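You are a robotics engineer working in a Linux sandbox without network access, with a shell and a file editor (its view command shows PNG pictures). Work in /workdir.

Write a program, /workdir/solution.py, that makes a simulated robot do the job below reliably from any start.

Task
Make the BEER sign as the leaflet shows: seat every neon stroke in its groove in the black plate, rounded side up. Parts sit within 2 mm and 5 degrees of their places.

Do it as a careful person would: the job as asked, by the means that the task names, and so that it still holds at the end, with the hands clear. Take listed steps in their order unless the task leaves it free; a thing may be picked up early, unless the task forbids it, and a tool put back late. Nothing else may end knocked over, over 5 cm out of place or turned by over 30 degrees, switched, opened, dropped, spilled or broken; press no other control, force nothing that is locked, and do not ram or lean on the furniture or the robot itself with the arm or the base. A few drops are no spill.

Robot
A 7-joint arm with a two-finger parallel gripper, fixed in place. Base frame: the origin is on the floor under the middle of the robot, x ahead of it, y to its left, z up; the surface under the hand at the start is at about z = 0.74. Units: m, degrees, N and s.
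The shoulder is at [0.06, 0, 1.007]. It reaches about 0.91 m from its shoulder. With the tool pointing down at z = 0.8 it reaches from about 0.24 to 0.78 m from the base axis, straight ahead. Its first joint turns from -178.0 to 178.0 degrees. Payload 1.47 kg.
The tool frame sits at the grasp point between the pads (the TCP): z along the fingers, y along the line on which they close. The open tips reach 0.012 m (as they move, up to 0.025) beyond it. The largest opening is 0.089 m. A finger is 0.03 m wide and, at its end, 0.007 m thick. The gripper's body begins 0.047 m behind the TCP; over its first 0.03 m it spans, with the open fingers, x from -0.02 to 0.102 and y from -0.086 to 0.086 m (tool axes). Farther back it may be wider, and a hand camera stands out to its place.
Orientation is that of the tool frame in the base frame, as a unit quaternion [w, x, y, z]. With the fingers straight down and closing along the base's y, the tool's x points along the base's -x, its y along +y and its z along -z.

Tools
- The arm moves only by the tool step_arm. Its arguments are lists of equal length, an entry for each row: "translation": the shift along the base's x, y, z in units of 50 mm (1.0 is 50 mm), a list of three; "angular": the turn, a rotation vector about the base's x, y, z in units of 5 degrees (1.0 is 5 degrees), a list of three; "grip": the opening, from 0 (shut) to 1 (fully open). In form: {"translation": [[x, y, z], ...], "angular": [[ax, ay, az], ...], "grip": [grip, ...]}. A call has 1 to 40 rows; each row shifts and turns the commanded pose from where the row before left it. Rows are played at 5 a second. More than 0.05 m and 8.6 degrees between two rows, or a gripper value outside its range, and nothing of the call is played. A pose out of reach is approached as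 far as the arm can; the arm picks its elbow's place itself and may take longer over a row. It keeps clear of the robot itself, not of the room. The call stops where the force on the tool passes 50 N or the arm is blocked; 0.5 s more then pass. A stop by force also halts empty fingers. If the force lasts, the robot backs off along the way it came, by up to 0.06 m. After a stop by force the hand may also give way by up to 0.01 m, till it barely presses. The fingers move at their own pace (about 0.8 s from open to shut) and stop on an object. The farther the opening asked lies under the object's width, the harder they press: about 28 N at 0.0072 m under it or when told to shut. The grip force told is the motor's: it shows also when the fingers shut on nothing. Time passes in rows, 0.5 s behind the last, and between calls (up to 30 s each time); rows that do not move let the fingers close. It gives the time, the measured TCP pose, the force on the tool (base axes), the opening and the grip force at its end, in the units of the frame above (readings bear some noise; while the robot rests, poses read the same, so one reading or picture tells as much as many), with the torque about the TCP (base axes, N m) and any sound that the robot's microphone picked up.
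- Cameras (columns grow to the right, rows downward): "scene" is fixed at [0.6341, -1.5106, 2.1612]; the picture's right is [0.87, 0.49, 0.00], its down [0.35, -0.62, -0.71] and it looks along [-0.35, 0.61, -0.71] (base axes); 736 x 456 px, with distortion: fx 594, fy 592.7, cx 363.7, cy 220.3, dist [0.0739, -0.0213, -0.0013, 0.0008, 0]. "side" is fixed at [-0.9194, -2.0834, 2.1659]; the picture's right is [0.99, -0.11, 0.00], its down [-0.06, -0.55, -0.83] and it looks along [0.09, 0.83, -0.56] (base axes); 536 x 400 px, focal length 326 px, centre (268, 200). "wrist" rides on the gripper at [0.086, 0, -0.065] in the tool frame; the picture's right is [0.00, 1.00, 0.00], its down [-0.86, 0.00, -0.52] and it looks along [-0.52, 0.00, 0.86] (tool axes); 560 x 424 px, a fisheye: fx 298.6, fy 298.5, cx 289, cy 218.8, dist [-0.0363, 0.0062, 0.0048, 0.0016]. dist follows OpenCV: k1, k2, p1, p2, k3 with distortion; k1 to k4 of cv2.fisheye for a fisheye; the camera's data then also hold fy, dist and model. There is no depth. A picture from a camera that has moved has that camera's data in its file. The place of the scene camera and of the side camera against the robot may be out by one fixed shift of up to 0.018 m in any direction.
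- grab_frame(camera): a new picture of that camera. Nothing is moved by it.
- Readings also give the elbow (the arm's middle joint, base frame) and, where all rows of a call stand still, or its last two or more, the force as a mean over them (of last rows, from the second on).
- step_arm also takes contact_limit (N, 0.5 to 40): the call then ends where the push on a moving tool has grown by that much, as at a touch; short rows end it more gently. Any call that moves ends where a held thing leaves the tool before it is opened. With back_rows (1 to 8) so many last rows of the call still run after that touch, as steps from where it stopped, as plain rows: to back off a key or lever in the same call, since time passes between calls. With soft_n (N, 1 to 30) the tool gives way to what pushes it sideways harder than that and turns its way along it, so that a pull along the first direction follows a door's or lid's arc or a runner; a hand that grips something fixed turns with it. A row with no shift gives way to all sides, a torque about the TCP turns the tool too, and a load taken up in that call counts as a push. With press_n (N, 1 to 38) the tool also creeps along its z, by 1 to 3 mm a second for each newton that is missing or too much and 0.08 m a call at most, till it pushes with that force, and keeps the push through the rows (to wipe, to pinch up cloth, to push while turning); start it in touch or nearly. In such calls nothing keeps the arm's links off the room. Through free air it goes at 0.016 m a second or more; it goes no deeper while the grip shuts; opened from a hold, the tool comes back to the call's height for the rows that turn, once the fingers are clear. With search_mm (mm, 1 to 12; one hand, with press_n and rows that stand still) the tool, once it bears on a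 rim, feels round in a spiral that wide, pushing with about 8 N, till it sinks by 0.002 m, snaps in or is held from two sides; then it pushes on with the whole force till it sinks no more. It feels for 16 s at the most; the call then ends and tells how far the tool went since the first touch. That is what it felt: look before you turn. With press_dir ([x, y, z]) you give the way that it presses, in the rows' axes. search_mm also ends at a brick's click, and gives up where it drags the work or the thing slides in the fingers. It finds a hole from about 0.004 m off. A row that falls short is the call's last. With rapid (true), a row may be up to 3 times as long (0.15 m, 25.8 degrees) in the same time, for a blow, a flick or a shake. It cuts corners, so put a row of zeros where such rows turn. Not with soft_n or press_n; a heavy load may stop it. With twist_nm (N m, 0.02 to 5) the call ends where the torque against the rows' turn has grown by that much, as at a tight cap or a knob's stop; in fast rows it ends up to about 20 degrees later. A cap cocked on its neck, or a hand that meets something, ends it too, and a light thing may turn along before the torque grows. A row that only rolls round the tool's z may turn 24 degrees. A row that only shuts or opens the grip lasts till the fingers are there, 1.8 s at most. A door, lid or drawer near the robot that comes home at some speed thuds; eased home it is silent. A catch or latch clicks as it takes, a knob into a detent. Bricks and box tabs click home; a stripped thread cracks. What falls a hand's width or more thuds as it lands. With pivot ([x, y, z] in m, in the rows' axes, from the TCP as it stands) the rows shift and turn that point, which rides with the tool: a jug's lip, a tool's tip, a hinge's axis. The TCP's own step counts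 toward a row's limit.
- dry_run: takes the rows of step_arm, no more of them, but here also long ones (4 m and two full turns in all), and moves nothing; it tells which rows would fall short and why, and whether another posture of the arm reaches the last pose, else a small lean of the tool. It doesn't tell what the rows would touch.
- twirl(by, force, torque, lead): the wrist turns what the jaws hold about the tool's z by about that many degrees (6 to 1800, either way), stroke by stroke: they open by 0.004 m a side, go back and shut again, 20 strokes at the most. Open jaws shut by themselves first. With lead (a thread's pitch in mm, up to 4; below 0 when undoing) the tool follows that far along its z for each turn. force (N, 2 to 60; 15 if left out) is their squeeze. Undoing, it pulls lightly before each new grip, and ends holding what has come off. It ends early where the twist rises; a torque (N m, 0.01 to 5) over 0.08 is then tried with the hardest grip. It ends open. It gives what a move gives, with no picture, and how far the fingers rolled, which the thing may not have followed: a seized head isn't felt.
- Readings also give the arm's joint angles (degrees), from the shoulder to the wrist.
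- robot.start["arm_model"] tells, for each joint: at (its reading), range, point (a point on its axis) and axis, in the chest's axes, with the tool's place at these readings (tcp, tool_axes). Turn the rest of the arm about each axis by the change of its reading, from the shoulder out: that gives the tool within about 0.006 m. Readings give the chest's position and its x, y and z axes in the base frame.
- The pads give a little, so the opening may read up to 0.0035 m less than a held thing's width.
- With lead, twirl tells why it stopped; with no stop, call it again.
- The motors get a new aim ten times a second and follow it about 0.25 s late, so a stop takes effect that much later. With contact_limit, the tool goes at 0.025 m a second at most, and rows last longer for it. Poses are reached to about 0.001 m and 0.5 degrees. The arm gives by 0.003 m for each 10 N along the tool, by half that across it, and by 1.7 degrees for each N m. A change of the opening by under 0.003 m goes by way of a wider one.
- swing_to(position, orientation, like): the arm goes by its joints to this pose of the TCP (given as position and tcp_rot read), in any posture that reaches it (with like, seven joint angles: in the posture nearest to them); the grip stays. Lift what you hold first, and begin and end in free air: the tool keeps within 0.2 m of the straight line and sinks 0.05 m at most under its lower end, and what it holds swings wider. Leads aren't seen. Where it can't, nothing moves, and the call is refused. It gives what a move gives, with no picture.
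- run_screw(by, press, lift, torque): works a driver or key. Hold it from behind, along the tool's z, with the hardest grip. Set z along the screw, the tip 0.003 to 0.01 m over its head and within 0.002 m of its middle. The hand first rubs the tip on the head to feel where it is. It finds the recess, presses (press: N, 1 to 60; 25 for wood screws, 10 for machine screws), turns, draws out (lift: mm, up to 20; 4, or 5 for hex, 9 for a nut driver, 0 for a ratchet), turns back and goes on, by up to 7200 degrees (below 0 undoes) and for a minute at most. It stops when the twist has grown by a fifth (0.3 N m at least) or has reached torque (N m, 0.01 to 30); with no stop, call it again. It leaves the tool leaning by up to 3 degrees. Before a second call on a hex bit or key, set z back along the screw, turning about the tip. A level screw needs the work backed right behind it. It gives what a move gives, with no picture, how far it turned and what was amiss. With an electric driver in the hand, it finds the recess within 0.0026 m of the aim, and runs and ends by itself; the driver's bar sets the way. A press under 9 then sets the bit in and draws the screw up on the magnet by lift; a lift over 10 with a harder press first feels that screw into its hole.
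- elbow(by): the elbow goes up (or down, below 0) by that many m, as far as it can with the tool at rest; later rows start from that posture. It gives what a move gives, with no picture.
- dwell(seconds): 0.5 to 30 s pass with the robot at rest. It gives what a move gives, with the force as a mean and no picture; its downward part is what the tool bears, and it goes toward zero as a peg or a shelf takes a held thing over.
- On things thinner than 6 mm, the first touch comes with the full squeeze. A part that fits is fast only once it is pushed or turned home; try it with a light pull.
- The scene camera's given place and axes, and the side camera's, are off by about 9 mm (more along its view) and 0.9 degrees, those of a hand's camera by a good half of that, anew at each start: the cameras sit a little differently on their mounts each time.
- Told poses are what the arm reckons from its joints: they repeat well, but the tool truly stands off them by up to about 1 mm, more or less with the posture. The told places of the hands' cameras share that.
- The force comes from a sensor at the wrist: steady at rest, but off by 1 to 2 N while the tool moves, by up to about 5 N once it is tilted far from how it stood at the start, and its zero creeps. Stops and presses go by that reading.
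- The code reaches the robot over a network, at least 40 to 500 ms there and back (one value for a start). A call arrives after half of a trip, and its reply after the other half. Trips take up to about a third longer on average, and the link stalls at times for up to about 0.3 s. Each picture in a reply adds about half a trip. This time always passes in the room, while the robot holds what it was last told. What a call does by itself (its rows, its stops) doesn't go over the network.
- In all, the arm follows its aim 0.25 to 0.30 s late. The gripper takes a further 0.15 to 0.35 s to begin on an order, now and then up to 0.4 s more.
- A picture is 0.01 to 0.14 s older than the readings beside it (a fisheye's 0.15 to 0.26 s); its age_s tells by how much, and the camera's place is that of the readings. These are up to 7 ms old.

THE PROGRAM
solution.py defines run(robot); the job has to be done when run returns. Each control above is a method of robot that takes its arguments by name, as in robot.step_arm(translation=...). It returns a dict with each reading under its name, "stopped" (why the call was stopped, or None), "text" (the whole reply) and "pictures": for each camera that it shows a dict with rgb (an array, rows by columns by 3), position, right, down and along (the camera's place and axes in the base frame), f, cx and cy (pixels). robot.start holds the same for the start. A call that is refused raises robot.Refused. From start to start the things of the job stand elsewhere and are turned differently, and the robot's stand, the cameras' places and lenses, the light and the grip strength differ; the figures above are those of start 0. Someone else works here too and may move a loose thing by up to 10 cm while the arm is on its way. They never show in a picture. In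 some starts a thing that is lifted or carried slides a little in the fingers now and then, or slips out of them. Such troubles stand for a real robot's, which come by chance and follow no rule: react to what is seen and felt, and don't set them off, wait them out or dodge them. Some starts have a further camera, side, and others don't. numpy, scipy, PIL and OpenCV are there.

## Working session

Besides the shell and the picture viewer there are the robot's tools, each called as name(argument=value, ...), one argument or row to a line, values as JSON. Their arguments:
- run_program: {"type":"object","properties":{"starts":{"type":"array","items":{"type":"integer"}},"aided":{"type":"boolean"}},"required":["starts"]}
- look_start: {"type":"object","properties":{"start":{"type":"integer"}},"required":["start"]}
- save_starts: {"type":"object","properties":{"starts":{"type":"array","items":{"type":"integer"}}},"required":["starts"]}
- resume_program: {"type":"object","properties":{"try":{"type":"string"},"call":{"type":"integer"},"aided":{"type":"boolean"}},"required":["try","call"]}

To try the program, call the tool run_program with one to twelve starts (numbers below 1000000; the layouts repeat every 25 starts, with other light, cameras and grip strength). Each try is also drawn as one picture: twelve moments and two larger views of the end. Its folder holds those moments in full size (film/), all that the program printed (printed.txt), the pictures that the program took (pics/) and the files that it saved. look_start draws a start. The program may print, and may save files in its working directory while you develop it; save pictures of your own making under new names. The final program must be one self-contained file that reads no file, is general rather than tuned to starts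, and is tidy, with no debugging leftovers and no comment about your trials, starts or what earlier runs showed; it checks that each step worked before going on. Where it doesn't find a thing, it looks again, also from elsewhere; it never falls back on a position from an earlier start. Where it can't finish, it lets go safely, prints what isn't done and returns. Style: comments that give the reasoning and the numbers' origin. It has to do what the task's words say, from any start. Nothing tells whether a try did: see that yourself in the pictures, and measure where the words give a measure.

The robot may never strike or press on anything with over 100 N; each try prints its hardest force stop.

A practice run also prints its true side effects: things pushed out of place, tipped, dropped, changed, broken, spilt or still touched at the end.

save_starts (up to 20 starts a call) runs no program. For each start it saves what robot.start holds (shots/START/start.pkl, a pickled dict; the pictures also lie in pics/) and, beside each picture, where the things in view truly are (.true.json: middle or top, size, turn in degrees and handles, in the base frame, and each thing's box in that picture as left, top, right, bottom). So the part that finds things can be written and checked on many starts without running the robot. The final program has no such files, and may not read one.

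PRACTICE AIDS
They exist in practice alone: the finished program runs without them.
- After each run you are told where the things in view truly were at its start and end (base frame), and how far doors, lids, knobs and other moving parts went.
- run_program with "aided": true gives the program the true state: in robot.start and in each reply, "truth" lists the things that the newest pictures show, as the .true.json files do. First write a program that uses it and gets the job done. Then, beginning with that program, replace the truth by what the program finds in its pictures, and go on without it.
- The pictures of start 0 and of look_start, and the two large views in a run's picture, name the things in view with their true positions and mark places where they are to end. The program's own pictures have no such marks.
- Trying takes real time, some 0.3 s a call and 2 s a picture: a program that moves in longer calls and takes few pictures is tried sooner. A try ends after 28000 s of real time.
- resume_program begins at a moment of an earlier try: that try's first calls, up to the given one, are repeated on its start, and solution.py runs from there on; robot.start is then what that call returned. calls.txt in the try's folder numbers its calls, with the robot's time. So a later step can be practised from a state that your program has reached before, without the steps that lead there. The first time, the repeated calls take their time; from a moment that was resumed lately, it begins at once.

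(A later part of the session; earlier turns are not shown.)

```bash
cd /workdir && sed -n 1,520p solution.py
```

```text
"""Make the BEER sign: seat the 18 neon strokes in the grooves of the black plate.

All seeing is done with the wrist camera, as the fixed ones are too far off for grooves that leave
0.3 mm of play.

1. Find the plate. Its known outline and grooves also give the camera's true place on the hand.
2. Join pictures of the whole table into a map, and find the leaflet and the loose strokes in it.
3. Groove by groove, in the leaflet's order: look at the stroke again, pick it up, stand it on the
   plate beside its groove, measure the one against the other, push it in, and press it home with
   the fingertips, which also feels whether it is down.
4. A step that fails raises a Setback. The hand then lets go and the table is mapped anew. A stroke
   that has fallen is stood up again, and felt for its round side before it is used.
5. Look over the finished sign from above, which leaves the hand clear of it.

Lengths are in mm, angles in degrees and forces in N. Poses are 4 x 4 matrices, in the base frame
unless said otherwise.
"""

from functools import lru_cache
from itertools import product

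import cv2
import numpy as np
from scipy.spatial import cKDTree
from scipy.spatial.transform import Rotation

inv = np.linalg.inv
norm = np.linalg.norm


# ---------------------------------------------------------------------------
# Poses
# ---------------------------------------------------------------------------

def pose(x=0.0, y=0.0, z=0.0, rx=0.0, ry=0.0, rz=0.0):
    """A 4 x 4 pose from a shift and a rotation vector."""
    T = np.eye(4)
    T[:3, :3] = cv2.Rodrigues(np.radians([rx, ry, rz]))[0]
    T[:3, 3] = x, y, z
    return T


def moved(T, points):
    return np.asarray(points) @ T[:3, :3].T + T[:3, 3]


def raised(T, by):
    return pose(z=by) @ T


def rotvec(T):
    return Rotation.from_matrix(T[:3, :3]).as_rotvec(degrees=True)


def bearing(v):
    return np.degrees(np.arctan2(v[1], v[0]))


def heading(angle):
    return np.array([np.cos(np.radians(angle)), np.sin(np.radians(angle)), 0.0])


def wrap(angle):
    return (angle + 180.0) % 360.0 - 180.0


def unit(v):
    return v / np.maximum(norm(v, axis=-1, keepdims=True), 1e-9)


UP = np.array([0.0, 0.0, 1.0])
FINGERS_DOWN = pose(rx=180)
HALF_TURN = pose(rz=180)


# ---------------------------------------------------------------------------
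# The kit: sizes as measured on the strokes and the plate
# ---------------------------------------------------------------------------

WIDTH, HEIGHT = 8.0, 16.0       # cross-section of the neon strip
PLATE_TOP = 12.0                # over the table: 2 of mat and 10 of plate
GROOVE_DEPTH = 5.0
WALL_SEEN = 4.5                 # the dark band that a groove's wall shows

# Cross-section (sideways, up): a foot with a 1 mm lead-in, flat flanks, a round top.
PROFILE = np.array([(3.0, 0.0), (4.0, 1.0), (4.0, 4.5), (4.0, 8.0)]
                   + [(4 * np.cos(a), 12 + 4 * np.sin(a)) for a in np.linspace(0, np.pi, 11)]
                   + [(-4.0, 8.0), (-4.0, 4.5), (-4.0, 1.0), (-3.0, 0.0), (-1.0, 0.0), (1.0, 0.0)])


class Shape:
    """One kind of stroke: PROFILE swept along a centre line in the plane z = 0."""

    def __init__(self, name, colour, length, curve=None):
        self.name, self.colour, self.length = name, colour, length
        self.straight = curve is None
        self.curve = curve or (lambda s: np.c_[s, 0 * s, 0 * s])
        self.line = self.stations(0.5)[0]
        self.middle = self.line.mean(0)
        self.tree = cKDTree(self.line[:, :2])

    def stations(self, step):
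        """Points of the centre line from end to end, their tangents and left normals."""
        s = np.linspace(-0.5, 0.5, int(self.length / step) + 2) * self.length
        along = unit(self.curve(s + 0.01) - self.curve(s - 0.01))
        return self.curve(s), along, np.cross(UP, along)

    def skin(self, step):
        """Surface points, one ring of PROFILE for each station."""
        centre, _, left = self.stations(step)
        return centre[:, None] + left[:, None] * PROFILE[:, :1] + UP * PROFILE[:, 1:]

    def contains(self, points):
        side, index = self.tree.query(points[..., :2], distance_upper_bound=WIDTH)
        z = points[..., 2]
        return ((np.hypot(side, np.maximum(z - 12, 0)) < 3.7) & (z > 0.5)
                & (index > 0) & (index < len(self.line) - 1))


BOW_RADIUS, BOW_LEG, ARC_RADIUS = 17.5, 19.0, 128.0
BOW_WIDTH = 2 * BOW_RADIUS + WIDTH


def bow_curve(s):
    """A U about the centre of its bend, open towards -x."""
    a = np.clip(s / BOW_RADIUS, -np.pi / 2, np.pi / 2)
    return np.c_[BOW_RADIUS * np.cos(a) - abs(s - a * BOW_RADIUS), BOW_RADIUS * np.sin(a), 0 * s]


def arc_curve(s):
    """An arc through the origin that bulges towards +y."""
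    return ARC_RADIUS * np.c_[np.sin(s / ARC_RADIUS), np.cos(s / ARC_RADIUS) - 1, 0 * s]


def along_arc(by):
    """The change of pose that slides an arc so far along itself."""
    return pose(y=-ARC_RADIUS, rz=np.degrees(by / ARC_RADIUS)) @ pose(y=ARC_RADIUS)


UPRIGHT = Shape("upright", "white", 90.0)
BOW = Shape("bow", "white", np.pi * BOW_RADIUS + 2 * BOW_LEG, bow_curve)
LEG = Shape("leg", "white", 50.0)
BAR = Shape("bar", "white", 38.5)
LINE = Shape("line", "blue", 280.0)
ARC = Shape("arc", "orange", 219.0, arc_curve)
SHAPES = (UPRIGHT, BOW, LEG, BAR, LINE, ARC)


# A straight stroke on its side, in a level frame on the ground under its middle: round side to -y.
LYING = pose(0, HEIGHT / 2, WIDTH / 2, rx=90)


class Stroke:
    """One stroke and its pose."""

    def __init__(self, shape, place):
        self.shape, self.pose = shape, place
        self.inspected = False
        self.support = 1.0      # the share of its outline that can be made out where it is

    @property
    def lying(self):
        return self.pose[2, 2] < 0.5

    @property
    def posture(self):
        """Its pose in a frame on the ground under its middle."""
        return LYING if self.lying else pose(*-self.shape.middle)

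    @property
    def middle(self):
        return moved(self.pose, self.shape.middle + HEIGHT / 2 * UP)

    @property
    def core(self):
        """Points from which the stroke's surface is about half its width away."""
        return moved(self.pose, np.vstack([self.shape.line[6:-6:2] + z * UP for z in (4, 8, 12)]))

    @property
    def bottom(self):
        return self.core[:, 2].min() - WIDTH / 2

    def pieces(self):
        """The stroke as a row of convex sets of points."""
        rings = moved(self.pose, self.shape.skin(8.0))
        return np.concatenate([rings[:-1], rings[1:]], 1)


class Groove:
    """Where a stroke belongs. Plate frame: on its top face, x along the word, y up the letters."""

    def __init__(self, name, shape, x, y, turn):
        self.name, self.shape = name, shape
        self.seat = pose(x, y, -GROOVE_DEPTH, rz=turn)


# In the order of the leaflet's steps 2 to 6.
GROOVES = (
    [Groove(f"upright of the {letter}", UPRIGHT, x, 0, 90)
     for letter, x in (("B", -134), ("first E", -60), ("second E", 14), ("R", 88))]
    + [Groove("upper bow of the B", BOW, -107.5, 23.5, 0),
       Groove("lower bow of the B", BOW, -107.5, -23.5, 0),
       Groove("bow of the R", BOW, 114.5, 23.5, 0),
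       Groove("leg of the R", LEG, 119, -25, -56)]
    + [Groove(f"{row} bar of the {letter}", BAR, x, y, 0)
       for letter, x in (("first E", -33.25), ("second E", 40.75))
       for row, y in (("top", 41), ("middle", 0), ("bottom", -41))]
    + [Groove("upper blue line", LINE, 0, 69, 0), Groove("lower blue line", LINE, 0, -69, 0),
       Groove("upper orange arc", ARC, 0, ARC_RADIUS, 0),
       Groove("lower orange arc", ARC, 0, -ARC_RADIUS, 180)])


def plate_distance(points):
    """How far points lie outside the plate: a 320 x 170 board across a disc of radius 143."""
    x, y = abs(points[..., 0]), abs(points[..., 1])
    return np.minimum(np.maximum(x - 160, y - 85), np.hypot(x, y) - 143)


def plate_rims():
    """Points on the plate's outline and on the grooves' rims, and the way each wall faces."""
    points, faces = [], []
    for side in (-1, 1):
        rim = [((160, y, 0), (1, 0, 0)) for y in range(-65, 66, 5)]
        rim += [((k * x, 85, 0), (0, 1, 0)) for x in range(122, 143, 5) for k in (-1, 1)]
        rim += [(143 * heading(a), heading(a)) for a in np.linspace(40, 140, 40)]
        points.append(side * np.array([r[0] for r in rim]))
        faces.append(side * np.array([r[1] for r in rim]))
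    outline = sum(map(len, points))
    for groove in GROOVES:
        centre, along, left = groove.shape.stations(4.0)
        inner, across = slice(1, -1), np.array([[-2.0], [0.0], [2.0]])
        # A groove leaves 0.3 beside its stroke and 0.6 at each end.
        rim = [centre[inner] + 4.3 * left[inner], centre[inner] - 4.3 * left[inner],
               centre[0] - 0.6 * along[0] + across * left[0],
               centre[-1] + 0.6 * along[-1] + across * left[-1]]
        face = [-left[inner], left[inner], [along[0]] * 3, [-along[-1]] * 3]
        points.append(moved(raised(groove.seat, GROOVE_DEPTH), np.vstack(rim)))
        faces.append(np.vstack(face) @ groove.seat[:3, :3].T)
    points = np.vstack(points)
    return points, np.vstack(faces), np.arange(len(points)) < outline


RIMS, RIM_FACES, RIM_IS_OUTLINE = plate_rims()


# ---------------------------------------------------------------------------
# The arm
# ---------------------------------------------------------------------------

SHOULDER = np.array([60.0, 0.0, 1007.0])
FULL_OPENING = 88.7
NOMINAL_CAMERA = np.array([86.3, 0.0, -64.8])     # its told place in the tool frame


def tip_depth(opening):
    """How far the tips reach beyond the TCP: they ride on 55 mm links, 12 open and 25 at most."""
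    return np.sqrt(55.0 ** 2 - (opening / 2 - 8.9) ** 2) - 30.1


def split(tool):
    """A tool pose as the bearing of its x axis and a lean (a level rotation vector) after that."""
    axis = np.cross(-UP, tool[:3, 2])
    lean = unit(axis) * np.degrees(np.arctan2(norm(axis), -tool[2, 2]))
    return bearing((pose(0, 0, 0, *-lean) @ tool)[:3, 0]), lean


def twist(tool):
    """About what the last joint reads at this pose: 0 with the camera on the far side."""
    return wrap(bearing(tool[:3, 3] - SHOULDER) - split(tool)[0])


def spare_reach(tool):
    """By how much the pose lies inside the arm's reach.

    From the arm model: the sixth joint is 247 behind the TCP and 76 off the tool's axis,
    and the two long links add up to 649. Folded up, the hand stays 180 from the shoulder.
    """
    wrist = tool[:3, 3] - 247 * tool[:3, 2] - SHOULDER
    along = wrist @ tool[:3, 2]
    across = np.sqrt(max(wrist @ wrist - along ** 2, 0.0))
    return min(649 - np.hypot(along, across - 76), norm(wrist[:2]) - 170)


def facing(way):
    return pose(*(SHOULDER + 330 * heading(way)), rz=way) @ FINGERS_DOWN


class Setback(Exception):
    """A step did not have its effect."""


class Arm:
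    """Moves the tool to poses in the base frame and keeps the last readings."""

    def __init__(self, robot):
        self.robot = robot
        self.read(robot.start)
        self.aim = self.tool.copy()     # the commanded pose, from which rows count
        self.grip = self.opening
        self.holding = False

    def read(self, reply):
        self.reply = reply
        self.tool = pose(*1000 * np.array(reply["position"]))
        self.tool[:3, :3] = Rotation.from_quat(np.roll(reply["tcp_rot"], -1)).as_matrix()
        self.opening = 1000 * reply["grip_width"]
        self.force = np.array(reply.get("mean force", reply["ft_force"]))

    def path(self, goal, step=40.0, start=None):
        """Poses on the straight way to goal, turning so that the last joint stays in range."""
        if start is None:
            start, joint = self.aim, self.reply["joint angles"][6]
            twist0 = joint + wrap(twist(start) - joint)
        else:
            twist0 = twist(start)
        (_, lean0), (_, lean1) = split(start), split(goal)
        p0, p1 = start[:3, 3] - SHOULDER, goal[:3, 3] - SHOULDER
        yaw0, yaw1 = bearing(p0) - twist0, bearing(p1) - twist(goal)
        turn = np.hypot(yaw1 - yaw0, norm(lean1 - lean0))
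        count = int(max(norm(p1 - p0) / step, turn / 6.5)) + 1
        nearest = min(norm(p0[:2]), norm(p1[:2]), 260.0)    # bend round the robot's own base
        poses = []
        for f in np.arange(1, count + 1) / count:
            p = p0 + f * (p1 - p0)
            p[:2] *= max(1.0, nearest / norm(p[:2]))
            poses.append(pose(*(SHOULDER + p), *(lean0 + f * (lean1 - lean0)))
                         @ pose(rz=yaw0 + f * (yaw1 - yaw0)) @ FINGERS_DOWN)
        return poses

    def play(self, poses, **options):
        """Send poses as rows. False if the arm stopped or fell short on the way."""
        rows = []
        for before, after in zip([self.aim] + poses, poses):
            shift, turn = after[:3, 3] - before[:3, 3], rotvec(after @ inv(before))
            parts = int(max(norm(shift) / 48, norm(turn) / 8.3)) + 1    # the limits of one row
            rows += [((shift / parts / 50).tolist(), (turn / parts / 5).tolist())] * parts
        for first in range(0, len(rows), 40):
            shifts, turns = zip(*rows[first:first + 40])
            grip = [float(np.clip(self.grip / FULL_OPENING, 0, 1))] * len(shifts)
            self.read(self.robot.step_arm(translation=list(shifts), angular=list(turns),
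                                          grip=grip, **options))
            stopped = self.reply["stopped"] or "out of reach" in self.reply["text"]
            slipped = self.holding and (self.opening < 4 or "left the tool" in self.reply["text"])
            if stopped or slipped:
                self.aim = self.tool.copy()
                if slipped:
                    self.holding = False
                    raise Setback("the stroke slipped out of the fingers")
                return False
        self.aim = poses[-1].copy()
        return True

    def push(self, *goals, step=2.0, rest=0, **options):
        """Aim at each goal in turn, then rest for some rows. In touch, 1 of miss makes 3 N."""
        poses = self.path(goals[0], step)
        for goal in goals[1:]:
            poses += self.path(goal, step, poses[-1])
        return self.play(poses + poses[-1:] * rest, **options)

    def move(self, *goals, grip=None, step=40.0, rest=0):
        """The same through free air, where a miss tells how far the aim has strayed."""
        if grip is not None:
            self.grip = grip
        arrived = self.push(*goals, step=step, rest=rest)
        # Half of a miss is taken for a lasting offset, the rest for the joints' friction.
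        miss = np.r_[self.tool[:3, 3] - self.aim[:3, 3], rotvec(self.tool @ inv(self.aim))] / 2
        self.aim[:3, :3] = pose(*miss)[:3, :3] @ self.aim[:3, :3]
        self.aim[:3, 3] += miss[:3]
        return arrived

        """Open or shut the fingers, and wait longer if they are neither there nor pressing yet."""
        self.grip = opening
        self.play([self.aim])
        pressing = self.reply["grasp_force"] >= 3
        if self.opening < opening - 2 or (self.opening > opening + 2 and not pressing):
            self.play([self.aim] * 3)

    def wound_up(self):
        """Whether the elbow, which the arm places by itself, has strayed far to one side."""
        joints = self.reply["joint angles"]
        return abs(joints[0] - bearing(self.tool[:3, 3] - SHOULDER)) > 60 or abs(joints[2]) > 80

    def face(self, way):
        """Hold the hand high in free air on this bearing, with the elbow straight above the arm."""
        goal = facing(way)
        try:
            self.read(self.robot.swing_to(
                position=(goal[:3, 3] / 1000).tolist(),
                orientation=np.roll(Rotation.from_matrix(goal[:3, :3]).as_quat(), 1).tolist(),
                like=[float(way), 0, 0, 120, 0, 60, 0]))
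            self.aim = self.tool.copy()
        except self.robot.Refused:
            self.move(goal, rest=2)


# ---------------------------------------------------------------------------
# Seeing: the wrist camera, and fitting known outlines to its pictures
# ---------------------------------------------------------------------------

class Camera:
    """The wrist camera, with the corrections to its told place and lens."""

    def __init__(self, arm):
        self.arm = arm
        self.mount = np.eye(4)      # the true camera in the frame of the told one
        self.lens = np.zeros(4)     # added to f, cx, cy and 100 k1
        self.turns, self.shifts = [], []

    def look(self):
        return self.view(self.arm.robot.grab_frame(camera="wrist")["pictures"]["wrist"])

    def view(self, picture):
        """The picture with its place, in the frame of the arm's readings.

        The told camera has a digit more than the tool's reading, so both poses are taken from it,
        less the steady turn and shift (1 to 2 in the base frame) that lie between the two.
        """
        told = pose(*1000 * np.array(picture["position"]))
        axes = np.c_[picture["right"], picture["down"], picture["along"]]
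        told[:3, :3] = Rotation.from_matrix(axes).as_matrix()
        self.turns.append(told[:3, :3].T @ self.arm.tool[:3, :3])
        turn = Rotation.from_matrix(np.array(self.turns)).mean().as_rotvec(degrees=True)
        tool = told @ pose(0, 0, 0, *turn) @ pose(*-NOMINAL_CAMERA)
        self.shifts.append(self.arm.tool[:3, 3] - tool[:3, 3])
        shift = pose(*np.median(self.shifts, axis=0))
        return View(self, picture, shift @ told, shift @ tool)


def box(xs, ys, zs):
    return np.array(list(product(xs, ys, zs)), float)


class View:
    """One picture of the wrist camera."""

    def __init__(self, camera, picture, told, tool):
        self.camera, self.picture = camera, picture
        self.told, self.tool, self.opening = told, tool, camera.arm.opening
        self.rgb = cv2.GaussianBlur(np.asarray(picture["rgb"], np.float32), (0, 0), 0.6)
        self.clear = self.unobstructed()

    @property
    def eye(self):
        return self.told @ self.camera.mount

    def pixels(self, local, lens=None):
        """Points in the camera's frame as pixels, by OpenCV's fisheye model."""
        p = self.picture
        df, dx, dy, dk = self.camera.lens if lens is None else lens
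        radius = np.hypot(local[..., 0], local[..., 1]) + 1e-9
        angle = np.arctan2(radius, local[..., 2])
        k, a2 = p["dist"], angle ** 2
        stretch = 1 + a2 * (k[0] + dk / 100 + a2 * (k[1] + a2 * (k[2] + a2 * k[3])))
        scale = angle * stretch / radius
        return np.stack([p["cx"] + dx + (p["f"] + df) * scale * local[..., 0],
                         p["cy"] + dy + (p["fy"] + df) * scale * local[..., 1]], -1)

    def project(self, points):
        return self.pixels(moved(inv(self.eye), points))

    def paint(self, mask, solids, value):
        """Fill the outline of each convex set of points."""
        for corners in np.rint(self.project(solids).clip(-3000, 3000)).astype(np.int32):
            cv2.fillConvexPoly(mask, cv2.convexHull(corners), value)

    def unobstructed(self):
        """The pixels inside the lens's circle that the hand does not cover."""
        rows, columns = self.rgb.shape[:2]
        mask = np.zeros((rows, columns), np.uint8)
        cv2.circle(mask, (int(self.picture["cx"]), int(self.picture["cy"])), 298, 1, -1)
        cv2.rectangle(mask, (0, 0), (columns - 1, rows - 1), 0, 2)
        half, tip = self.opening / 2, tip_depth(self.opening)
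        solids = [box((-38, 40), (-60, 60), (-62, -58))]
        for s in (-1, 1):
            # A finger: its tip, the thicker part from 19 above that, and the links.
            solids += [box((-16, 16), (s * (half - 0.5), s * (half + 9)), (tip, tip - 45)),
                       box((-16, 16), (s * half, s * (half + 14)), (tip - 18, tip - 45)),
                       np.r_[box((-18, 18), (s * half, s * (half + 22)), (tip - 39,)),
                             box((-18, 18), (s * 3, s * (half + 45)), (-60,))],
                       box((-12, 12), (s * 20, s * (half / 2 + 68)), (-32, -62))]
        self.paint(mask, moved(self.tool, np.array(solids)), 0)
        return mask

    def without(self, strokes):
        """The clear pixels, less those that these strokes cover."""
        mask = self.clear.copy()
        for stroke in strokes:
            self.paint(mask, stroke.pieces(), 0)
        return cv2.erode(mask, np.ones((5, 5), np.uint8))


def sample(image, pixels, how=cv2.INTER_LINEAR):
    pixels = pixels.astype(np.float32)
    return cv2.remap(image, pixels[..., 0], pixels[..., 1], how)


def grid(frame, half_x, half_y, cell):
    """Points that cover a rectangle in the frame's x-y plane, rows along y."""
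    x, y = np.meshgrid(*(np.arange(-half, half + 1e-6, cell) for half in (half_x, half_y)))
    return moved(frame, np.stack([x, y, 0 * x], -1))


def outline_edges(eye):
    """The plate's outline where no side wall shows: there the mat begins right behind it.

    Edges are (points, tangents, a direction across, sign of the signal's step that way).
    """
    use = RIM_IS_OUTLINE & (((eye - RIMS) * RIM_FACES).sum(1) < 0)
    return RIMS[use], np.cross(RIM_FACES[use], UP), RIM_FACES[use], np.ones(use.sum())


def plate_edges(eye):
    """The rims and the feet of the walls. Walls are darker than the top and the grooves' floors."""
    sight = eye - RIMS
    facing = (sight * RIM_FACES).sum(1)
    tangents = np.cross(RIM_FACES, UP)
    # A wall's width in pixels; the two edges of a thinner one than 1.5 run together,
    # and so do the two rims of a groove that is seen at a flat angle.
    band = 300 * WALL_SEEN * facing / norm(sight, axis=1) / norm(np.cross(sight, tangents), axis=1)
```

run_program(
  starts=[200,201,202,203,204,205,206,207,209,212],
  aided=false,
)

```text
start 200: the program ran to its end; ended at 913 s after 527 calls; force stops 0; side effects: none; picture: runs/034_start200/film.png
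truly, at the start (base frame, m): white neon upright middle [0.329, 0.124, 0.748], turned -169.0 degrees; white neon upright middle [0.504, 0.185, 0.748], turned -83.0 degrees; white neon upright middle [0.3, 0.212, 0.748], turned 88.0 degrees; white neon upright middle [0.452, 0.156, 0.748], turned -110.0 degrees; white neon bow middle [0.645, 0.167, 0.748], turned 147.0 degrees; white neon bow middle [0.631, 0.244, 0.748], turned 7.0 degrees; white neon bow middle [0.707, -0.307, 0.748], turned -164.0 degrees; short white neon bar middle [0.433, -0.445, 0.748], turned 106.0 degrees; short white neon bar middle [0.601, -0.422, 0.748], turned -44.0 degrees; short white neon bar middle [0.387, -0.423, 0.748], turned 136.0 degrees; short white neon bar middle [0.495, -0.314, 0.748], turned -65.0 degrees; short white neon bar middle [0.317, -0.339, 0.748], turned 41.0 degrees; short white neon bar middle [0.296, -0.396, 0.748], turned 2.0 degrees; white neon leg middle [0.673, -0.393, 0.748], turned -179.0 degrees; long blue neon line middle [0.503, 0.075, 0.748], turned 0.0 degrees; long blue neon line middle [0.5, -0.36, 0.748], turned 0.0 degrees
truly, at the end (base frame, m): white neon upright middle [0.46, 0.014, 0.755], turned -180.0 degrees; white neon upright middle [0.46, -0.208, 0.755], turned 180.0 degrees; white neon upright middle [0.461, -0.134, 0.755], turned 0.0 degrees; white neon upright middle [0.461, -0.06, 0.755], turned -180.0 degrees; white neon bow middle [0.437, -0.013, 0.755], turned -90.0 degrees; white neon bow middle [0.484, -0.013, 0.755], turned -90.0 degrees; white neon bow middle [0.484, -0.236, 0.755], turned -90.0 degrees; short white neon bar middle [0.42, -0.086, 0.755], turned 90.0 degrees; short white neon bar middle [0.461, -0.087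, 0.755], turned -90.0 degrees; short white neon bar middle [0.502, -0.087, 0.755], turned 90.0 degrees; short white neon bar middle [0.502, -0.161, 0.755], turned -90.0 degrees; short white neon bar middle [0.42, -0.161, 0.755], turned 90.0 degrees; short white neon bar middle [0.461, -0.16, 0.755], turned -90.0 degrees; white neon leg middle [0.436, -0.239, 0.755], turned -146.0 degrees; long blue neon line middle [0.529, -0.12, 0.755], turned -90.0 degrees; long blue neon line middle [0.392, -0.12, 0.755], turned -90.0 degrees
All 18 strokes are seated.

start 201: the program ran to its end; ended at 826 s after 509 calls; force stops 0; side effects: none; picture: runs/034_start201/film.png
truly, at the start (base frame, m): white neon upright middle [0.292, 0.025, 0.748], turned -81.0 degrees; white neon upright middle [0.38, 0.389, 0.748], turned -34.0 degrees; white neon upright middle [0.308, 0.263, 0.748], turned -38.0 degrees; white neon upright middle [0.627, 0.416, 0.748], turned 31.0 degrees; white neon bow middle [0.538, 0.366, 0.748], turned -30.0 degrees; white neon bow middle [0.654, 0.28, 0.748], turned -170.0 degrees; white neon bow middle [0.469, -0.349, 0.748], turned -178.0 degrees; short white neon bar middle [0.728, -0.205, 0.748], turned 113.0 degrees; short white neon bar middle [0.651, -0.3, 0.748], turned 27.0 degrees; short white neon bar middle [0.435, -0.266, 0.748], turned -157.0 degrees; white neon leg middle [0.468, -0.427, 0.748], turned -140.0 degrees; long blue neon line middle [0.519, 0.21, 0.748], turned 10.0 degrees; long blue neon line middle [0.673, -0.082, 0.748], turned -90.0 degrees; orange neon arc middle [0.496, 0.285, 0.748], turned -3.0 degrees; orange neon arc middle [0.599, -0.506, 0.748], turned 107.0 degrees; grooved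 black plate middle [0.46, -0.02, 0.747], turned -90.0 degrees
truly, at the end (base frame, m): white neon upright middle [0.46, -0.108, 0.755], turned 0.0 degrees; white neon upright middle [0.461, -0.034, 0.755], turned 0.0 degrees; white neon upright middle [0.461, 0.04, 0.755], turned 0.0 degrees; white neon upright middle [0.461, 0.114, 0.755], turned 0.0 degrees; white neon bow middle [0.437, 0.086, 0.755], turned -90.0 degrees; white neon bow middle [0.484, -0.136, 0.755], turned -90.0 degrees; white neon bow middle [0.484, 0.087, 0.755], turned -91.0 degrees; short white neon bar middle [0.502, -0.061, 0.755], turned 90.0 degrees; short white neon bar middle [0.46, -0.061, 0.755], turned -90.0 degrees; short white neon bar middle [0.42, -0.061, 0.755], turned 90.0 degrees; short white neon bar middle [0.461, 0.013, 0.755], turned -90.0 degrees; short white neon bar middle [0.501, 0.013, 0.755], turned 90.0 degrees; short white neon bar middle [0.419, 0.014, 0.755], turned 90.0 degrees; white neon leg middle [0.435, -0.139, 0.755], turned -146.0 degrees; long blue neon line middle [0.529, -0.02, 0.755], turned -90.0 degrees; long blue neon line middle [0.391, -0.02, 0.755], turned -90.0 degrees
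All 18 strokes are seated.

start 202: the program ran to its end; ended at 789 s after 520 calls; force stops 0; side effects: none; picture: runs/034_start202/film.png
truly, at the start (base frame, m): white neon upright middle [0.315, 0.346, 0.748], turned 80.0 degrees; white neon upright middle [0.515, 0.337, 0.748], turned 78.0 degrees; white neon upright middle [0.25, 0.407, 0.748], turned 57.0 degrees; white neon upright middle [0.594, 0.222, 0.748], turned 88.0 degrees; white neon bow middle [0.386, 0.293, 0.748], turned 62.0 degrees; white neon bow middle [0.424, 0.551, 0.748], turned -59.0 degrees; white neon bow middle [0.593, -0.213, 0.748], turned 122.0 degrees; short white neon bar middle [0.277, -0.286, 0.748], turned -77.0 degrees; short white neon bar middle [0.556, -0.4, 0.748], turned 135.0 degrees; short white neon bar middle [0.514, -0.231, 0.748], turned -88.0 degrees; short white neon bar middle [0.484, -0.266, 0.748], turned 107.0 degrees; short white neon bar middle [0.445, -0.343, 0.748], turned -58.0 degrees; short white neon bar middle [0.335, -0.24, 0.748], turned -148.0 degrees; white neon leg middle [0.611, -0.138, 0.748], turned -84.0 degrees; long blue neon line middle [0.397, 0.228, 0.748], turned -2.0 degrees; long blue neon line middle [0.402, -0.17, 0.748], turned -3.0 degrees
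truly, at the end (base frame, m): white neon upright middle [0.411, 0.09, 0.755], turned 0.0 degrees; white neon upright middle [0.411, 0.016, 0.755], turned 0.0 degrees; white neon upright middle [0.411, 0.164, 0.755], turned 0.0 degrees; white neon upright middle [0.411, -0.058, 0.755], turned 0.0 degrees; white neon bow middle [0.434, 0.136, 0.755], turned -90.0 degrees; white neon bow middle [0.386, 0.136, 0.755], turned -90.0 degrees; white neon bow middle [0.434, -0.086, 0.755], turned -90.0 degrees; short white neon bar middle [0.369, 0.063, 0.755], turned 90.0 degrees; short white neon bar middle [0.451, 0.063, 0.755], turned -90.0 degrees; short white neon bar middle [0.41, -0.01, 0.755], turned -90.0 degrees; short white neon bar middle [0.451, -0.01, 0.755], turned 90.0 degrees; short white neon bar middle [0.41, 0.064, 0.755], turned 90.0 degrees; short white neon bar middle [0.37, -0.011, 0.755], turned 90.0 degrees; white neon leg middle [0.386, -0.089, 0.755], turned 34.0 degrees; long blue neon line middle [0.341, 0.031, 0.755], turned 90.0 degrees; long blue neon line middle [0.479, 0.03, 0.755], turned 90.0 degrees
All 18 strokes are seated.

start 203: the program ran to its end; ended at 786 s after 504 calls; force stops 0; side effects: none; picture: runs/034_start203/film.png
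truly, at the start (base frame, m): white neon upright middle [0.34, 0.231, 0.748], turned -172.0 degrees; white neon upright middle [0.412, 0.29, 0.748], turned -97.0 degrees; white neon upright middle [0.479, 0.257, 0.748], turned -99.0 degrees; white neon upright middle [0.681, 0.262, 0.748], turned 25.0 degrees; white neon bow middle [0.541, 0.238, 0.748], turned 159.0 degrees; white neon bow middle [0.403, 0.379, 0.748], turned 125.0 degrees; white neon bow middle [0.565, -0.372, 0.748], turned 26.0 degrees; short white neon bar middle [0.357, -0.303, 0.748], turned -36.0 degrees; short white neon bar middle [0.35, -0.241, 0.748], turned 51.0 degrees; short white neon bar middle [0.452, -0.413, 0.748], turned -30.0 degrees; short white neon bar middle [0.278, -0.106, 0.748], turned 155.0 degrees; short white neon bar middle [0.58, -0.265, 0.748], turned -102.0 degrees; short white neon bar middle [0.421, -0.231, 0.748], turned 101.0 degrees; white neon leg middle [0.473, -0.23, 0.748], turned -80.0 degrees; long blue neon line middle [0.472, 0.182, 0.748], turned -3.0 degrees; long blue neon line middle [0.269, -0.294, 0.748], turned 86.0 degrees
truly, at the end (base frame, m): white neon upright middle [0.461, 0.04, 0.755], turned -180.0 degrees; white neon upright middle [0.461, -0.034, 0.755], turned -179.0 degrees; white neon upright middle [0.461, -0.108, 0.755], turned -180.0 degrees; white neon upright middle [0.461, 0.114, 0.755], turned 0.0 degrees; white neon bow middle [0.484, 0.087, 0.755], turned -90.0 degrees; white neon bow middle [0.484, -0.136, 0.755], turned -90.0 degrees; white neon bow middle [0.437, 0.086, 0.755], turned -90.0 degrees; short white neon bar middle [0.461, 0.014, 0.755], turned 90.0 degrees; short white neon bar middle [0.42,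 -0.061, 0.755], turned 90.0 degrees; short white neon bar middle [0.419, 0.013, 0.755], turned 90.0 degrees; short white neon bar middle [0.502, 0.014, 0.755], turned -90.0 degrees; short white neon bar middle [0.461, -0.06, 0.755], turned -90.0 degrees; short white neon bar middle [0.501, -0.061, 0.755], turned 90.0 degrees; white neon leg middle [0.435, -0.139, 0.755], turned 35.0 degrees; long blue neon line middle [0.529, -0.02, 0.755], turned -90.0 degrees; long blue neon line middle [0.392, -0.02, 0.755], turned 90.0 degrees
All 18 strokes are seated.

start 204: the program ran to its end; ended at 1022 s after 618 calls; force stops 0; side effects: none; picture: runs/034_start204/film.png
truly, at the start (base frame, m): white neon upright middle [0.446, 0.255, 0.748], turned -93.0 degrees; white neon upright middle [0.529, 0.251, 0.748], turned -79.0 degrees; white neon upright middle [0.76, 0.179, 0.748], turned -102.0 degrees; white neon upright middle [0.669, 0.285, 0.748], turned 99.0 degrees; white neon bow middle [0.681, 0.509, 0.748], turned -115.0 degrees; white neon bow middle [0.729, 0.303, 0.748], turned -166.0 degrees; white neon bow middle [0.778, -0.271, 0.748], turned -44.0 degrees; short white neon bar middle [0.591, -0.331, 0.748], turned 29.0 degrees; short white neon bar middle [0.432, -0.463, 0.748], turned -71.0 degrees; short white neon bar middle [0.419, -0.313, 0.748], turned -114.0 degrees; short white neon bar middle [0.639, -0.223, 0.748], turned 169.0 degrees; short white neon bar middle [0.579, -0.296, 0.748], turned -179.0 degrees; short white neon bar middle [0.65, -0.347, 0.748], turned -123.0 degrees; white neon leg middle [0.642, -0.542, 0.748], turned 52.0 degrees; long blue neon line middle [0.575, 0.185, 0.748], turned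 0.0 degrees; long blue neon line middle [0.58, -0.252, 0.748], turned 1.0 degrees
truly, at the end (base frame, m): white neon upright middle [0.561, 0.114, 0.755], turned 180.0 degrees; white neon upright middle [0.561, 0.04, 0.755], turned 180.0 degrees; white neon upright middle [0.561, -0.108, 0.755], turned 180.0 degrees; white neon upright middle [0.561, -0.033, 0.755], turned 0.0 degrees; white neon bow middle [0.583, -0.135, 0.755], turned -90.0 degrees; white neon bow middle [0.537, 0.086, 0.755], turned -90.0 degrees; white neon bow middle [0.584, 0.086, 0.755], turned -90.0 degrees; short white neon bar middle [0.602, -0.061, 0.755], turned -90.0 degrees; short white neon bar middle [0.56, 0.014, 0.755], turned 90.0 degrees; short white neon bar middle [0.56, -0.061, 0.755], turned -90.0 degrees; short white neon bar middle [0.601, 0.014, 0.755], turned -90.0 degrees; short white neon bar middle [0.52, 0.014, 0.755], turned -90.0 degrees; short white neon bar middle [0.519, -0.061, 0.755], turned 90.0 degrees; white neon leg middle [0.535, -0.139, 0.755], turned -146.0 degrees; long blue neon line middle [0.629, -0.02, 0.755], turned -90.0 degrees; long blue neon line middle [0.491, -0.02, 0.755], turned -90.0 degrees
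lower bow of the B: the stroke is not where it was; looking again
leg of the R: the stroke is not where it was; looking again
All 18 strokes are seated.

start 205: the program ran to its end; ended at 1194 s after 664 calls; force stops 0; side effects: none; picture: runs/034_start205/film.png
truly, at the start (base frame, m): white neon upright middle [0.341, 0.342, 0.748], turned 78.0 degrees; white neon upright middle [0.374, 0.538, 0.748], turned -157.0 degrees; white neon upright middle [0.647, 0.341, 0.748], turned 100.0 degrees; white neon upright middle [0.593, 0.504, 0.748], turned -62.0 degrees; white neon bow middle [0.454, 0.323, 0.748], turned -106.0 degrees; white neon bow middle [0.568, 0.322, 0.748], turned 58.0 degrees; white neon bow middle [0.373, -0.222, 0.748], turned -53.0 degrees; short white neon bar middle [0.307, -0.189, 0.748], turned 90.0 degrees; short white neon bar middle [0.284, -0.281, 0.748], turned 134.0 degrees; short white neon bar middle [0.277, -0.201, 0.748], turned 72.0 degrees; short white neon bar middle [0.321, -0.341, 0.748], turned 148.0 degrees; short white neon bar middle [0.494, -0.215, 0.748], turned -139.0 degrees; short white neon bar middle [0.603, -0.241, 0.748], turned -103.0 degrees; white neon leg middle [0.451, -0.344, 0.748], turned 66.0 degrees; long blue neon line middle [0.51, 0.266, 0.748], turned 0.0 degrees; long blue neon line middle [0.652, -0.306, 0.748], turned -96.0 degrees
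truly, at the end (base frame, m): white neon upright middle [0.461, 0.165, 0.755], turned 0.0 degrees; white neon upright middle [0.461, 0.09, 0.755], turned -180.0 degrees; white neon upright middle [0.461, 0.016, 0.755], turned 0.0 degrees; white neon upright middle [0.461, -0.058, 0.755], turned 0.0 degrees; white neon bow middle [0.483, -0.086, 0.755], turned -90.0 degrees; white neon bow middle [0.437, 0.137, 0.755], turned -90.0 degrees; white neon bow middle [0.484, 0.136, 0.755], turned -89.0 degrees; short white neon bar middle [0.419, -0.011, 0.755], turned -90.0 degrees; short white neon bar middle [0.501, 0.063, 0.755], turned -90.0 degrees; short white neon bar middle [0.501, -0.011, 0.755], turned 90.0 degrees; short white neon bar middle [0.461, 0.064, 0.755], turned -90.0 degrees; short white neon bar middle [0.419, 0.063, 0.755], turned -90.0 degrees; short white neon bar middle [0.46, -0.011, 0.755], turned -90.0 degrees; white neon leg middle [0.436, -0.089, 0.755], turned -146.0 degrees; long blue neon line middle [0.529, 0.03, 0.755], turned 90.0 degrees; long blue neon line middle [0.391, 0.03, 0.755], turned 90.0 degrees
bottom bar of the first E: the stroke slipped out of the fingers; looking again
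bottom bar of the second E: the stroke slipped out of the fingers; looking again
All 18 strokes are seated.

start 206: the program ran to its end; ended at 1165 s after 721 calls; force stops 0; side effects: none; picture: runs/034_start206/film.png
truly, at the start (base frame, m): white neon upright middle [0.199, 0.698, 0.748], turned 149.0 degrees; white neon upright middle [0.23, 0.601, 0.748], turned -49.0 degrees; white neon upright middle [0.056, 0.669, 0.748], turned 36.0 degrees; white neon upright middle [0.335, 0.601, 0.748], turned 42.0 degrees; white neon bow middle [0.132, 0.619, 0.748], turned 46.0 degrees; white neon bow middle [0.331, 0.697, 0.748], turned -86.0 degrees; white neon bow middle [0.84, 0.228, 0.748], turned 49.0 degrees; short white neon bar middle [0.66, 0.095, 0.748], turned -129.0 degrees; short white neon bar middle [0.489, 0.094, 0.748], turned 173.0 degrees; short white neon bar middle [0.56, 0.0, 0.748], turned -41.0 degrees; short white neon bar middle [0.546, 0.068, 0.748], turned 113.0 degrees; white neon leg middle [0.757, 0.218, 0.748], turned 13.0 degrees; long blue neon line middle [0.539, 0.496, 0.748], turned -49.0 degrees; long blue neon line middle [0.629, 0.244, 0.748], turned 50.0 degrees; orange neon arc middle [0.063, 0.512, 0.748], turned -49.0 degrees; orange neon arc middle [0.81, 0.036, 0.748], turned -15.0 degrees
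truly, at the end (base frame, m): white neon upright middle [0.403, 0.389, 0.755], turned 45.0 degrees; white neon upright middle [0.508, 0.285, 0.755], turned -135.0 degrees; white neon upright middle [0.456, 0.337, 0.755], turned 45.0 degrees; white neon upright middle [0.351, 0.442, 0.755], turned 45.0 degrees; white neon bow middle [0.387, 0.438, 0.755], turned -45.0 degrees; white neon bow middle [0.354, 0.405, 0.755], turned -45.0 degrees; white neon bow middle [0.544, 0.281, 0.755], turned -45.0 degrees; short white neon bar middle [0.504, 0.346, 0.755], turned 135.0 degrees; short white neon bar middle [0.451, 0.399, 0.755], turned 135.0 degrees; short white neon bar middle [0.423, 0.37, 0.755], turned -45.0 degrees; short white neon bar middle [0.394, 0.341, 0.755], turned -45.0 degrees; short white neon bar middle [0.446, 0.289, 0.755], turned -45.0 degrees; short white neon bar middle [0.475, 0.318, 0.755], turned 135.0 degrees; white neon leg middle [0.512, 0.245, 0.755], turned 79.0 degrees; long blue neon line middle [0.397, 0.298, 0.755], turned 135.0 degrees; long blue neon line middle [0.495, 0.395, 0.755], turned -45.0 degrees
upright of the first E: the fingers did not shut on the stroke; looking again
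bottom bar of the first E: the stroke slipped out of the fingers; looking again
bottom bar of the second E: the stroke is not where it was; looking again
lower orange arc: the stroke slipped out of the fingers; looking again
All 18 strokes are seated.

start 207: the program ran to its end; ended at 1049 s after 644 calls; force stops 0; side effects: none; picture: runs/034_start207/film.png
truly, at the start (base frame, m): white neon upright middle [0.174, 0.63, 0.748], turned -161.0 degrees; white neon upright middle [0.296, 0.673, 0.748], turned -139.0 degrees; white neon upright middle [0.221, 0.577, 0.748], turned 8.0 degrees; white neon upright middle [0.102, 0.535, 0.748], turned -36.0 degrees; white neon bow middle [0.392, 0.754, 0.748], turned 43.0 degrees; white neon bow middle [0.254, 0.783, 0.748], turned 78.0 degrees; white neon bow middle [0.734, 0.326, 0.748], turned 94.0 degrees; short white neon bar middle [0.578, 0.208, 0.748], turned 108.0 degrees; short white neon bar middle [0.554, 0.126, 0.748], turned 175.0 degrees; short white neon bar middle [0.795, 0.117, 0.748], turned 143.0 degrees; short white neon bar middle [0.743, 0.237, 0.748], turned -20.0 degrees; short white neon bar middle [0.639, 0.199, 0.748], turned 80.0 degrees; short white neon bar middle [0.682, 0.248, 0.748], turned -56.0 degrees; white neon leg middle [0.594, 0.007, 0.748], turned -20.0 degrees; long blue neon line middle [0.275, 0.53, 0.748], turned 41.0 degrees; long blue neon line middle [0.566, 0.247, 0.748], turned 45.0 degrees
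truly, at the end (base frame, m): white neon upright middle [0.421, 0.372, 0.755], turned -135.0 degrees; white neon upright middle [0.316, 0.477, 0.755], turned -135.0 degrees; white neon upright middle [0.473, 0.32, 0.755], turned 45.0 degrees; white neon upright middle [0.368, 0.425, 0.755], turned -135.0 degrees; white neon bow middle [0.509, 0.316, 0.755], turned -45.0 degrees; white neon bow middle [0.351, 0.474, 0.755], turned -45.0 degrees; white neon bow middle [0.319, 0.441, 0.755], turned -45.0 degrees; short white neon bar middle [0.468, 0.383, 0.755], turned -45.0 degrees; short white neon bar middle [0.416, 0.435, 0.755], turned -45.0 degrees; short white neon bar middle [0.41, 0.325, 0.755], turned 135.0 degrees; short white neon bar middle [0.439, 0.353, 0.755], turned 135.0 degrees; short white neon bar middle [0.387, 0.406, 0.755], turned 135.0 degrees; short white neon bar middle [0.358, 0.377, 0.755], turned 135.0 degrees; white neon leg middle [0.477, 0.28, 0.755], turned 79.0 degrees; long blue neon line middle [0.361, 0.334, 0.755], turned 135.0 degrees; long blue neon line middle [0.459, 0.431, 0.755], turned 135.0 degrees
upright of the R: the stroke slipped out of the fingers; looking again
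upper bow of the B: the stroke slipped out of the fingers; looking again
All 18 strokes are seated.

start 209: the program ran to its end; ended at 1137 s after 619 calls; force stops 0; side effects: none; picture: runs/034_start209/film.png
truly, at the start (base frame, m): white neon upright middle [0.406, 0.409, 0.748], turned -134.0 degrees; white neon upright middle [0.328, 0.466, 0.748], turned 112.0 degrees; white neon upright middle [0.427, 0.514, 0.748], turned -87.0 degrees; white neon upright middle [0.373, 0.617, 0.748], turned 177.0 degrees; white neon bow middle [0.569, 0.528, 0.748], turned 150.0 degrees; white neon bow middle [0.52, 0.396, 0.748], turned 36.0 degrees; white neon bow middle [0.256, -0.171, 0.748], turned -157.0 degrees; short white neon bar middle [0.645, -0.117, 0.748], turned 121.0 degrees; short white neon bar middle [0.72, -0.118, 0.748], turned -16.0 degrees; short white neon bar middle [0.359, -0.36, 0.748], turned 27.0 degrees; short white neon bar middle [0.223, -0.099, 0.748], turned 98.0 degrees; short white neon bar middle [0.464, -0.142, 0.748], turned -39.0 degrees; short white neon bar middle [0.518, -0.377, 0.748], turned -124.0 degrees; white neon leg middle [0.279, -0.346, 0.748], turned -125.0 degrees; long blue neon line middle [0.597, 0.099, 0.748], turned -86.0 degrees; long blue neon line middle [0.425, -0.075, 0.748], turned 0.0 degrees
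truly, at the end (base frame, m): white neon upright middle [0.41, 0.264, 0.755], turned -180.0 degrees; white neon upright middle [0.41, 0.116, 0.755], turned 0.0 degrees; white neon upright middle [0.41, 0.19, 0.755], turned 180.0 degrees; white neon upright middle [0.41, 0.042, 0.755], turned -180.0 degrees; white neon bow middle [0.434, 0.014, 0.755], turned -90.0 degrees; white neon bow middle [0.434, 0.236, 0.755], turned -90.0 degrees; white neon bow middle [0.387, 0.236, 0.755], turned -90.0 degrees; short white neon bar middle [0.41, 0.164, 0.755], turned -90.0 degrees; short white neon bar middle [0.37, 0.089, 0.755], turned 90.0 degrees; short white neon bar middle [0.451, 0.089, 0.755], turned 90.0 degrees; short white neon bar middle [0.369, 0.164, 0.755], turned -90.0 degrees; short white neon bar middle [0.451, 0.164, 0.755], turned 90.0 degrees; short white neon bar middle [0.41, 0.089, 0.755], turned 90.0 degrees; white neon leg middle [0.385, 0.011, 0.755], turned 35.0 degrees; long blue neon line middle [0.341, 0.13, 0.755], turned -90.0 degrees; long blue neon line middle [0.479, 0.13, 0.755], turned 90.0 degrees
bottom bar of the second E: the stroke is not where it was; looking again
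bottom bar of the second E: the stroke is not where it was; looking again
All 18 strokes are seated.

start 212: the program ran to its end; ended at 1028 s after 606 calls; force stops 0; side effects: none; picture: runs/034_start212/film.png
truly, at the start (base frame, m): white neon upright middle [0.024, 0.426, 0.748], turned -55.0 degrees; white neon upright middle [0.098, 0.491, 0.748], turned 34.0 degrees; white neon upright middle [0.316, 0.688, 0.748], turned -28.0 degrees; white neon upright middle [0.077, 0.536, 0.748], turned -149.0 degrees; white neon bow middle [0.162, 0.648, 0.748], turned -13.0 degrees; white neon bow middle [0.103, 0.807, 0.748], turned 150.0 degrees; white neon bow middle [0.625, 0.262, 0.748], turned 68.0 degrees; short white neon bar middle [0.225, 0.259, 0.748], turned -23.0 degrees; short white neon bar middle [0.394, 0.118, 0.748], turned 48.0 degrees; short white neon bar middle [0.654, 0.19, 0.748], turned -73.0 degrees; short white neon bar middle [0.598, 0.162, 0.748], turned 66.0 degrees; short white neon bar middle [0.527, 0.172, 0.748], turned -48.0 degrees; short white neon bar middle [0.742, 0.006, 0.748], turned 152.0 degrees; white neon leg middle [0.699, 0.325, 0.748], turned -99.0 degrees; long blue neon line middle [0.203, 0.527, 0.748], turned 46.0 degrees; long blue neon line middle [0.518, 0.25, 0.748], turned -139.0 degrees
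truly, at the end (base frame, m): white neon upright middle [0.245, 0.477, 0.755], turned -135.0 degrees; white neon upright middle [0.297, 0.425, 0.755], turned 45.0 degrees; white neon upright middle [0.402, 0.32, 0.755], turned -135.0 degrees; white neon upright middle [0.349, 0.372, 0.755], turned -135.0 degrees; white neon bow middle [0.248, 0.441, 0.755], turned -45.0 degrees; white neon bow middle [0.438, 0.317, 0.755], turned -45.0 degrees; white neon bow middle [0.281, 0.474, 0.755], turned -45.0 degrees; short white neon bar middle [0.368, 0.353, 0.755], turned 135.0 degrees; short white neon bar middle [0.345, 0.435, 0.755], turned 135.0 degrees; short white neon bar middle [0.339, 0.324, 0.755], turned -45.0 degrees; short white neon bar middle [0.287, 0.377, 0.755], turned 135.0 degrees; short white neon bar middle [0.398, 0.382, 0.755], turned 135.0 degrees; short white neon bar middle [0.316, 0.406, 0.755], turned -45.0 degrees; white neon leg middle [0.406, 0.281, 0.755], turned 79.0 degrees; long blue neon line middle [0.291, 0.333, 0.755], turned 135.0 degrees; long blue neon line middle [0.388, 0.431, 0.755], turned -45.0 degrees
upright of the R: the stroke is not where it was; looking again
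upper orange arc: the stroke did not go in; looking again
All 18 strokes are seated.
```

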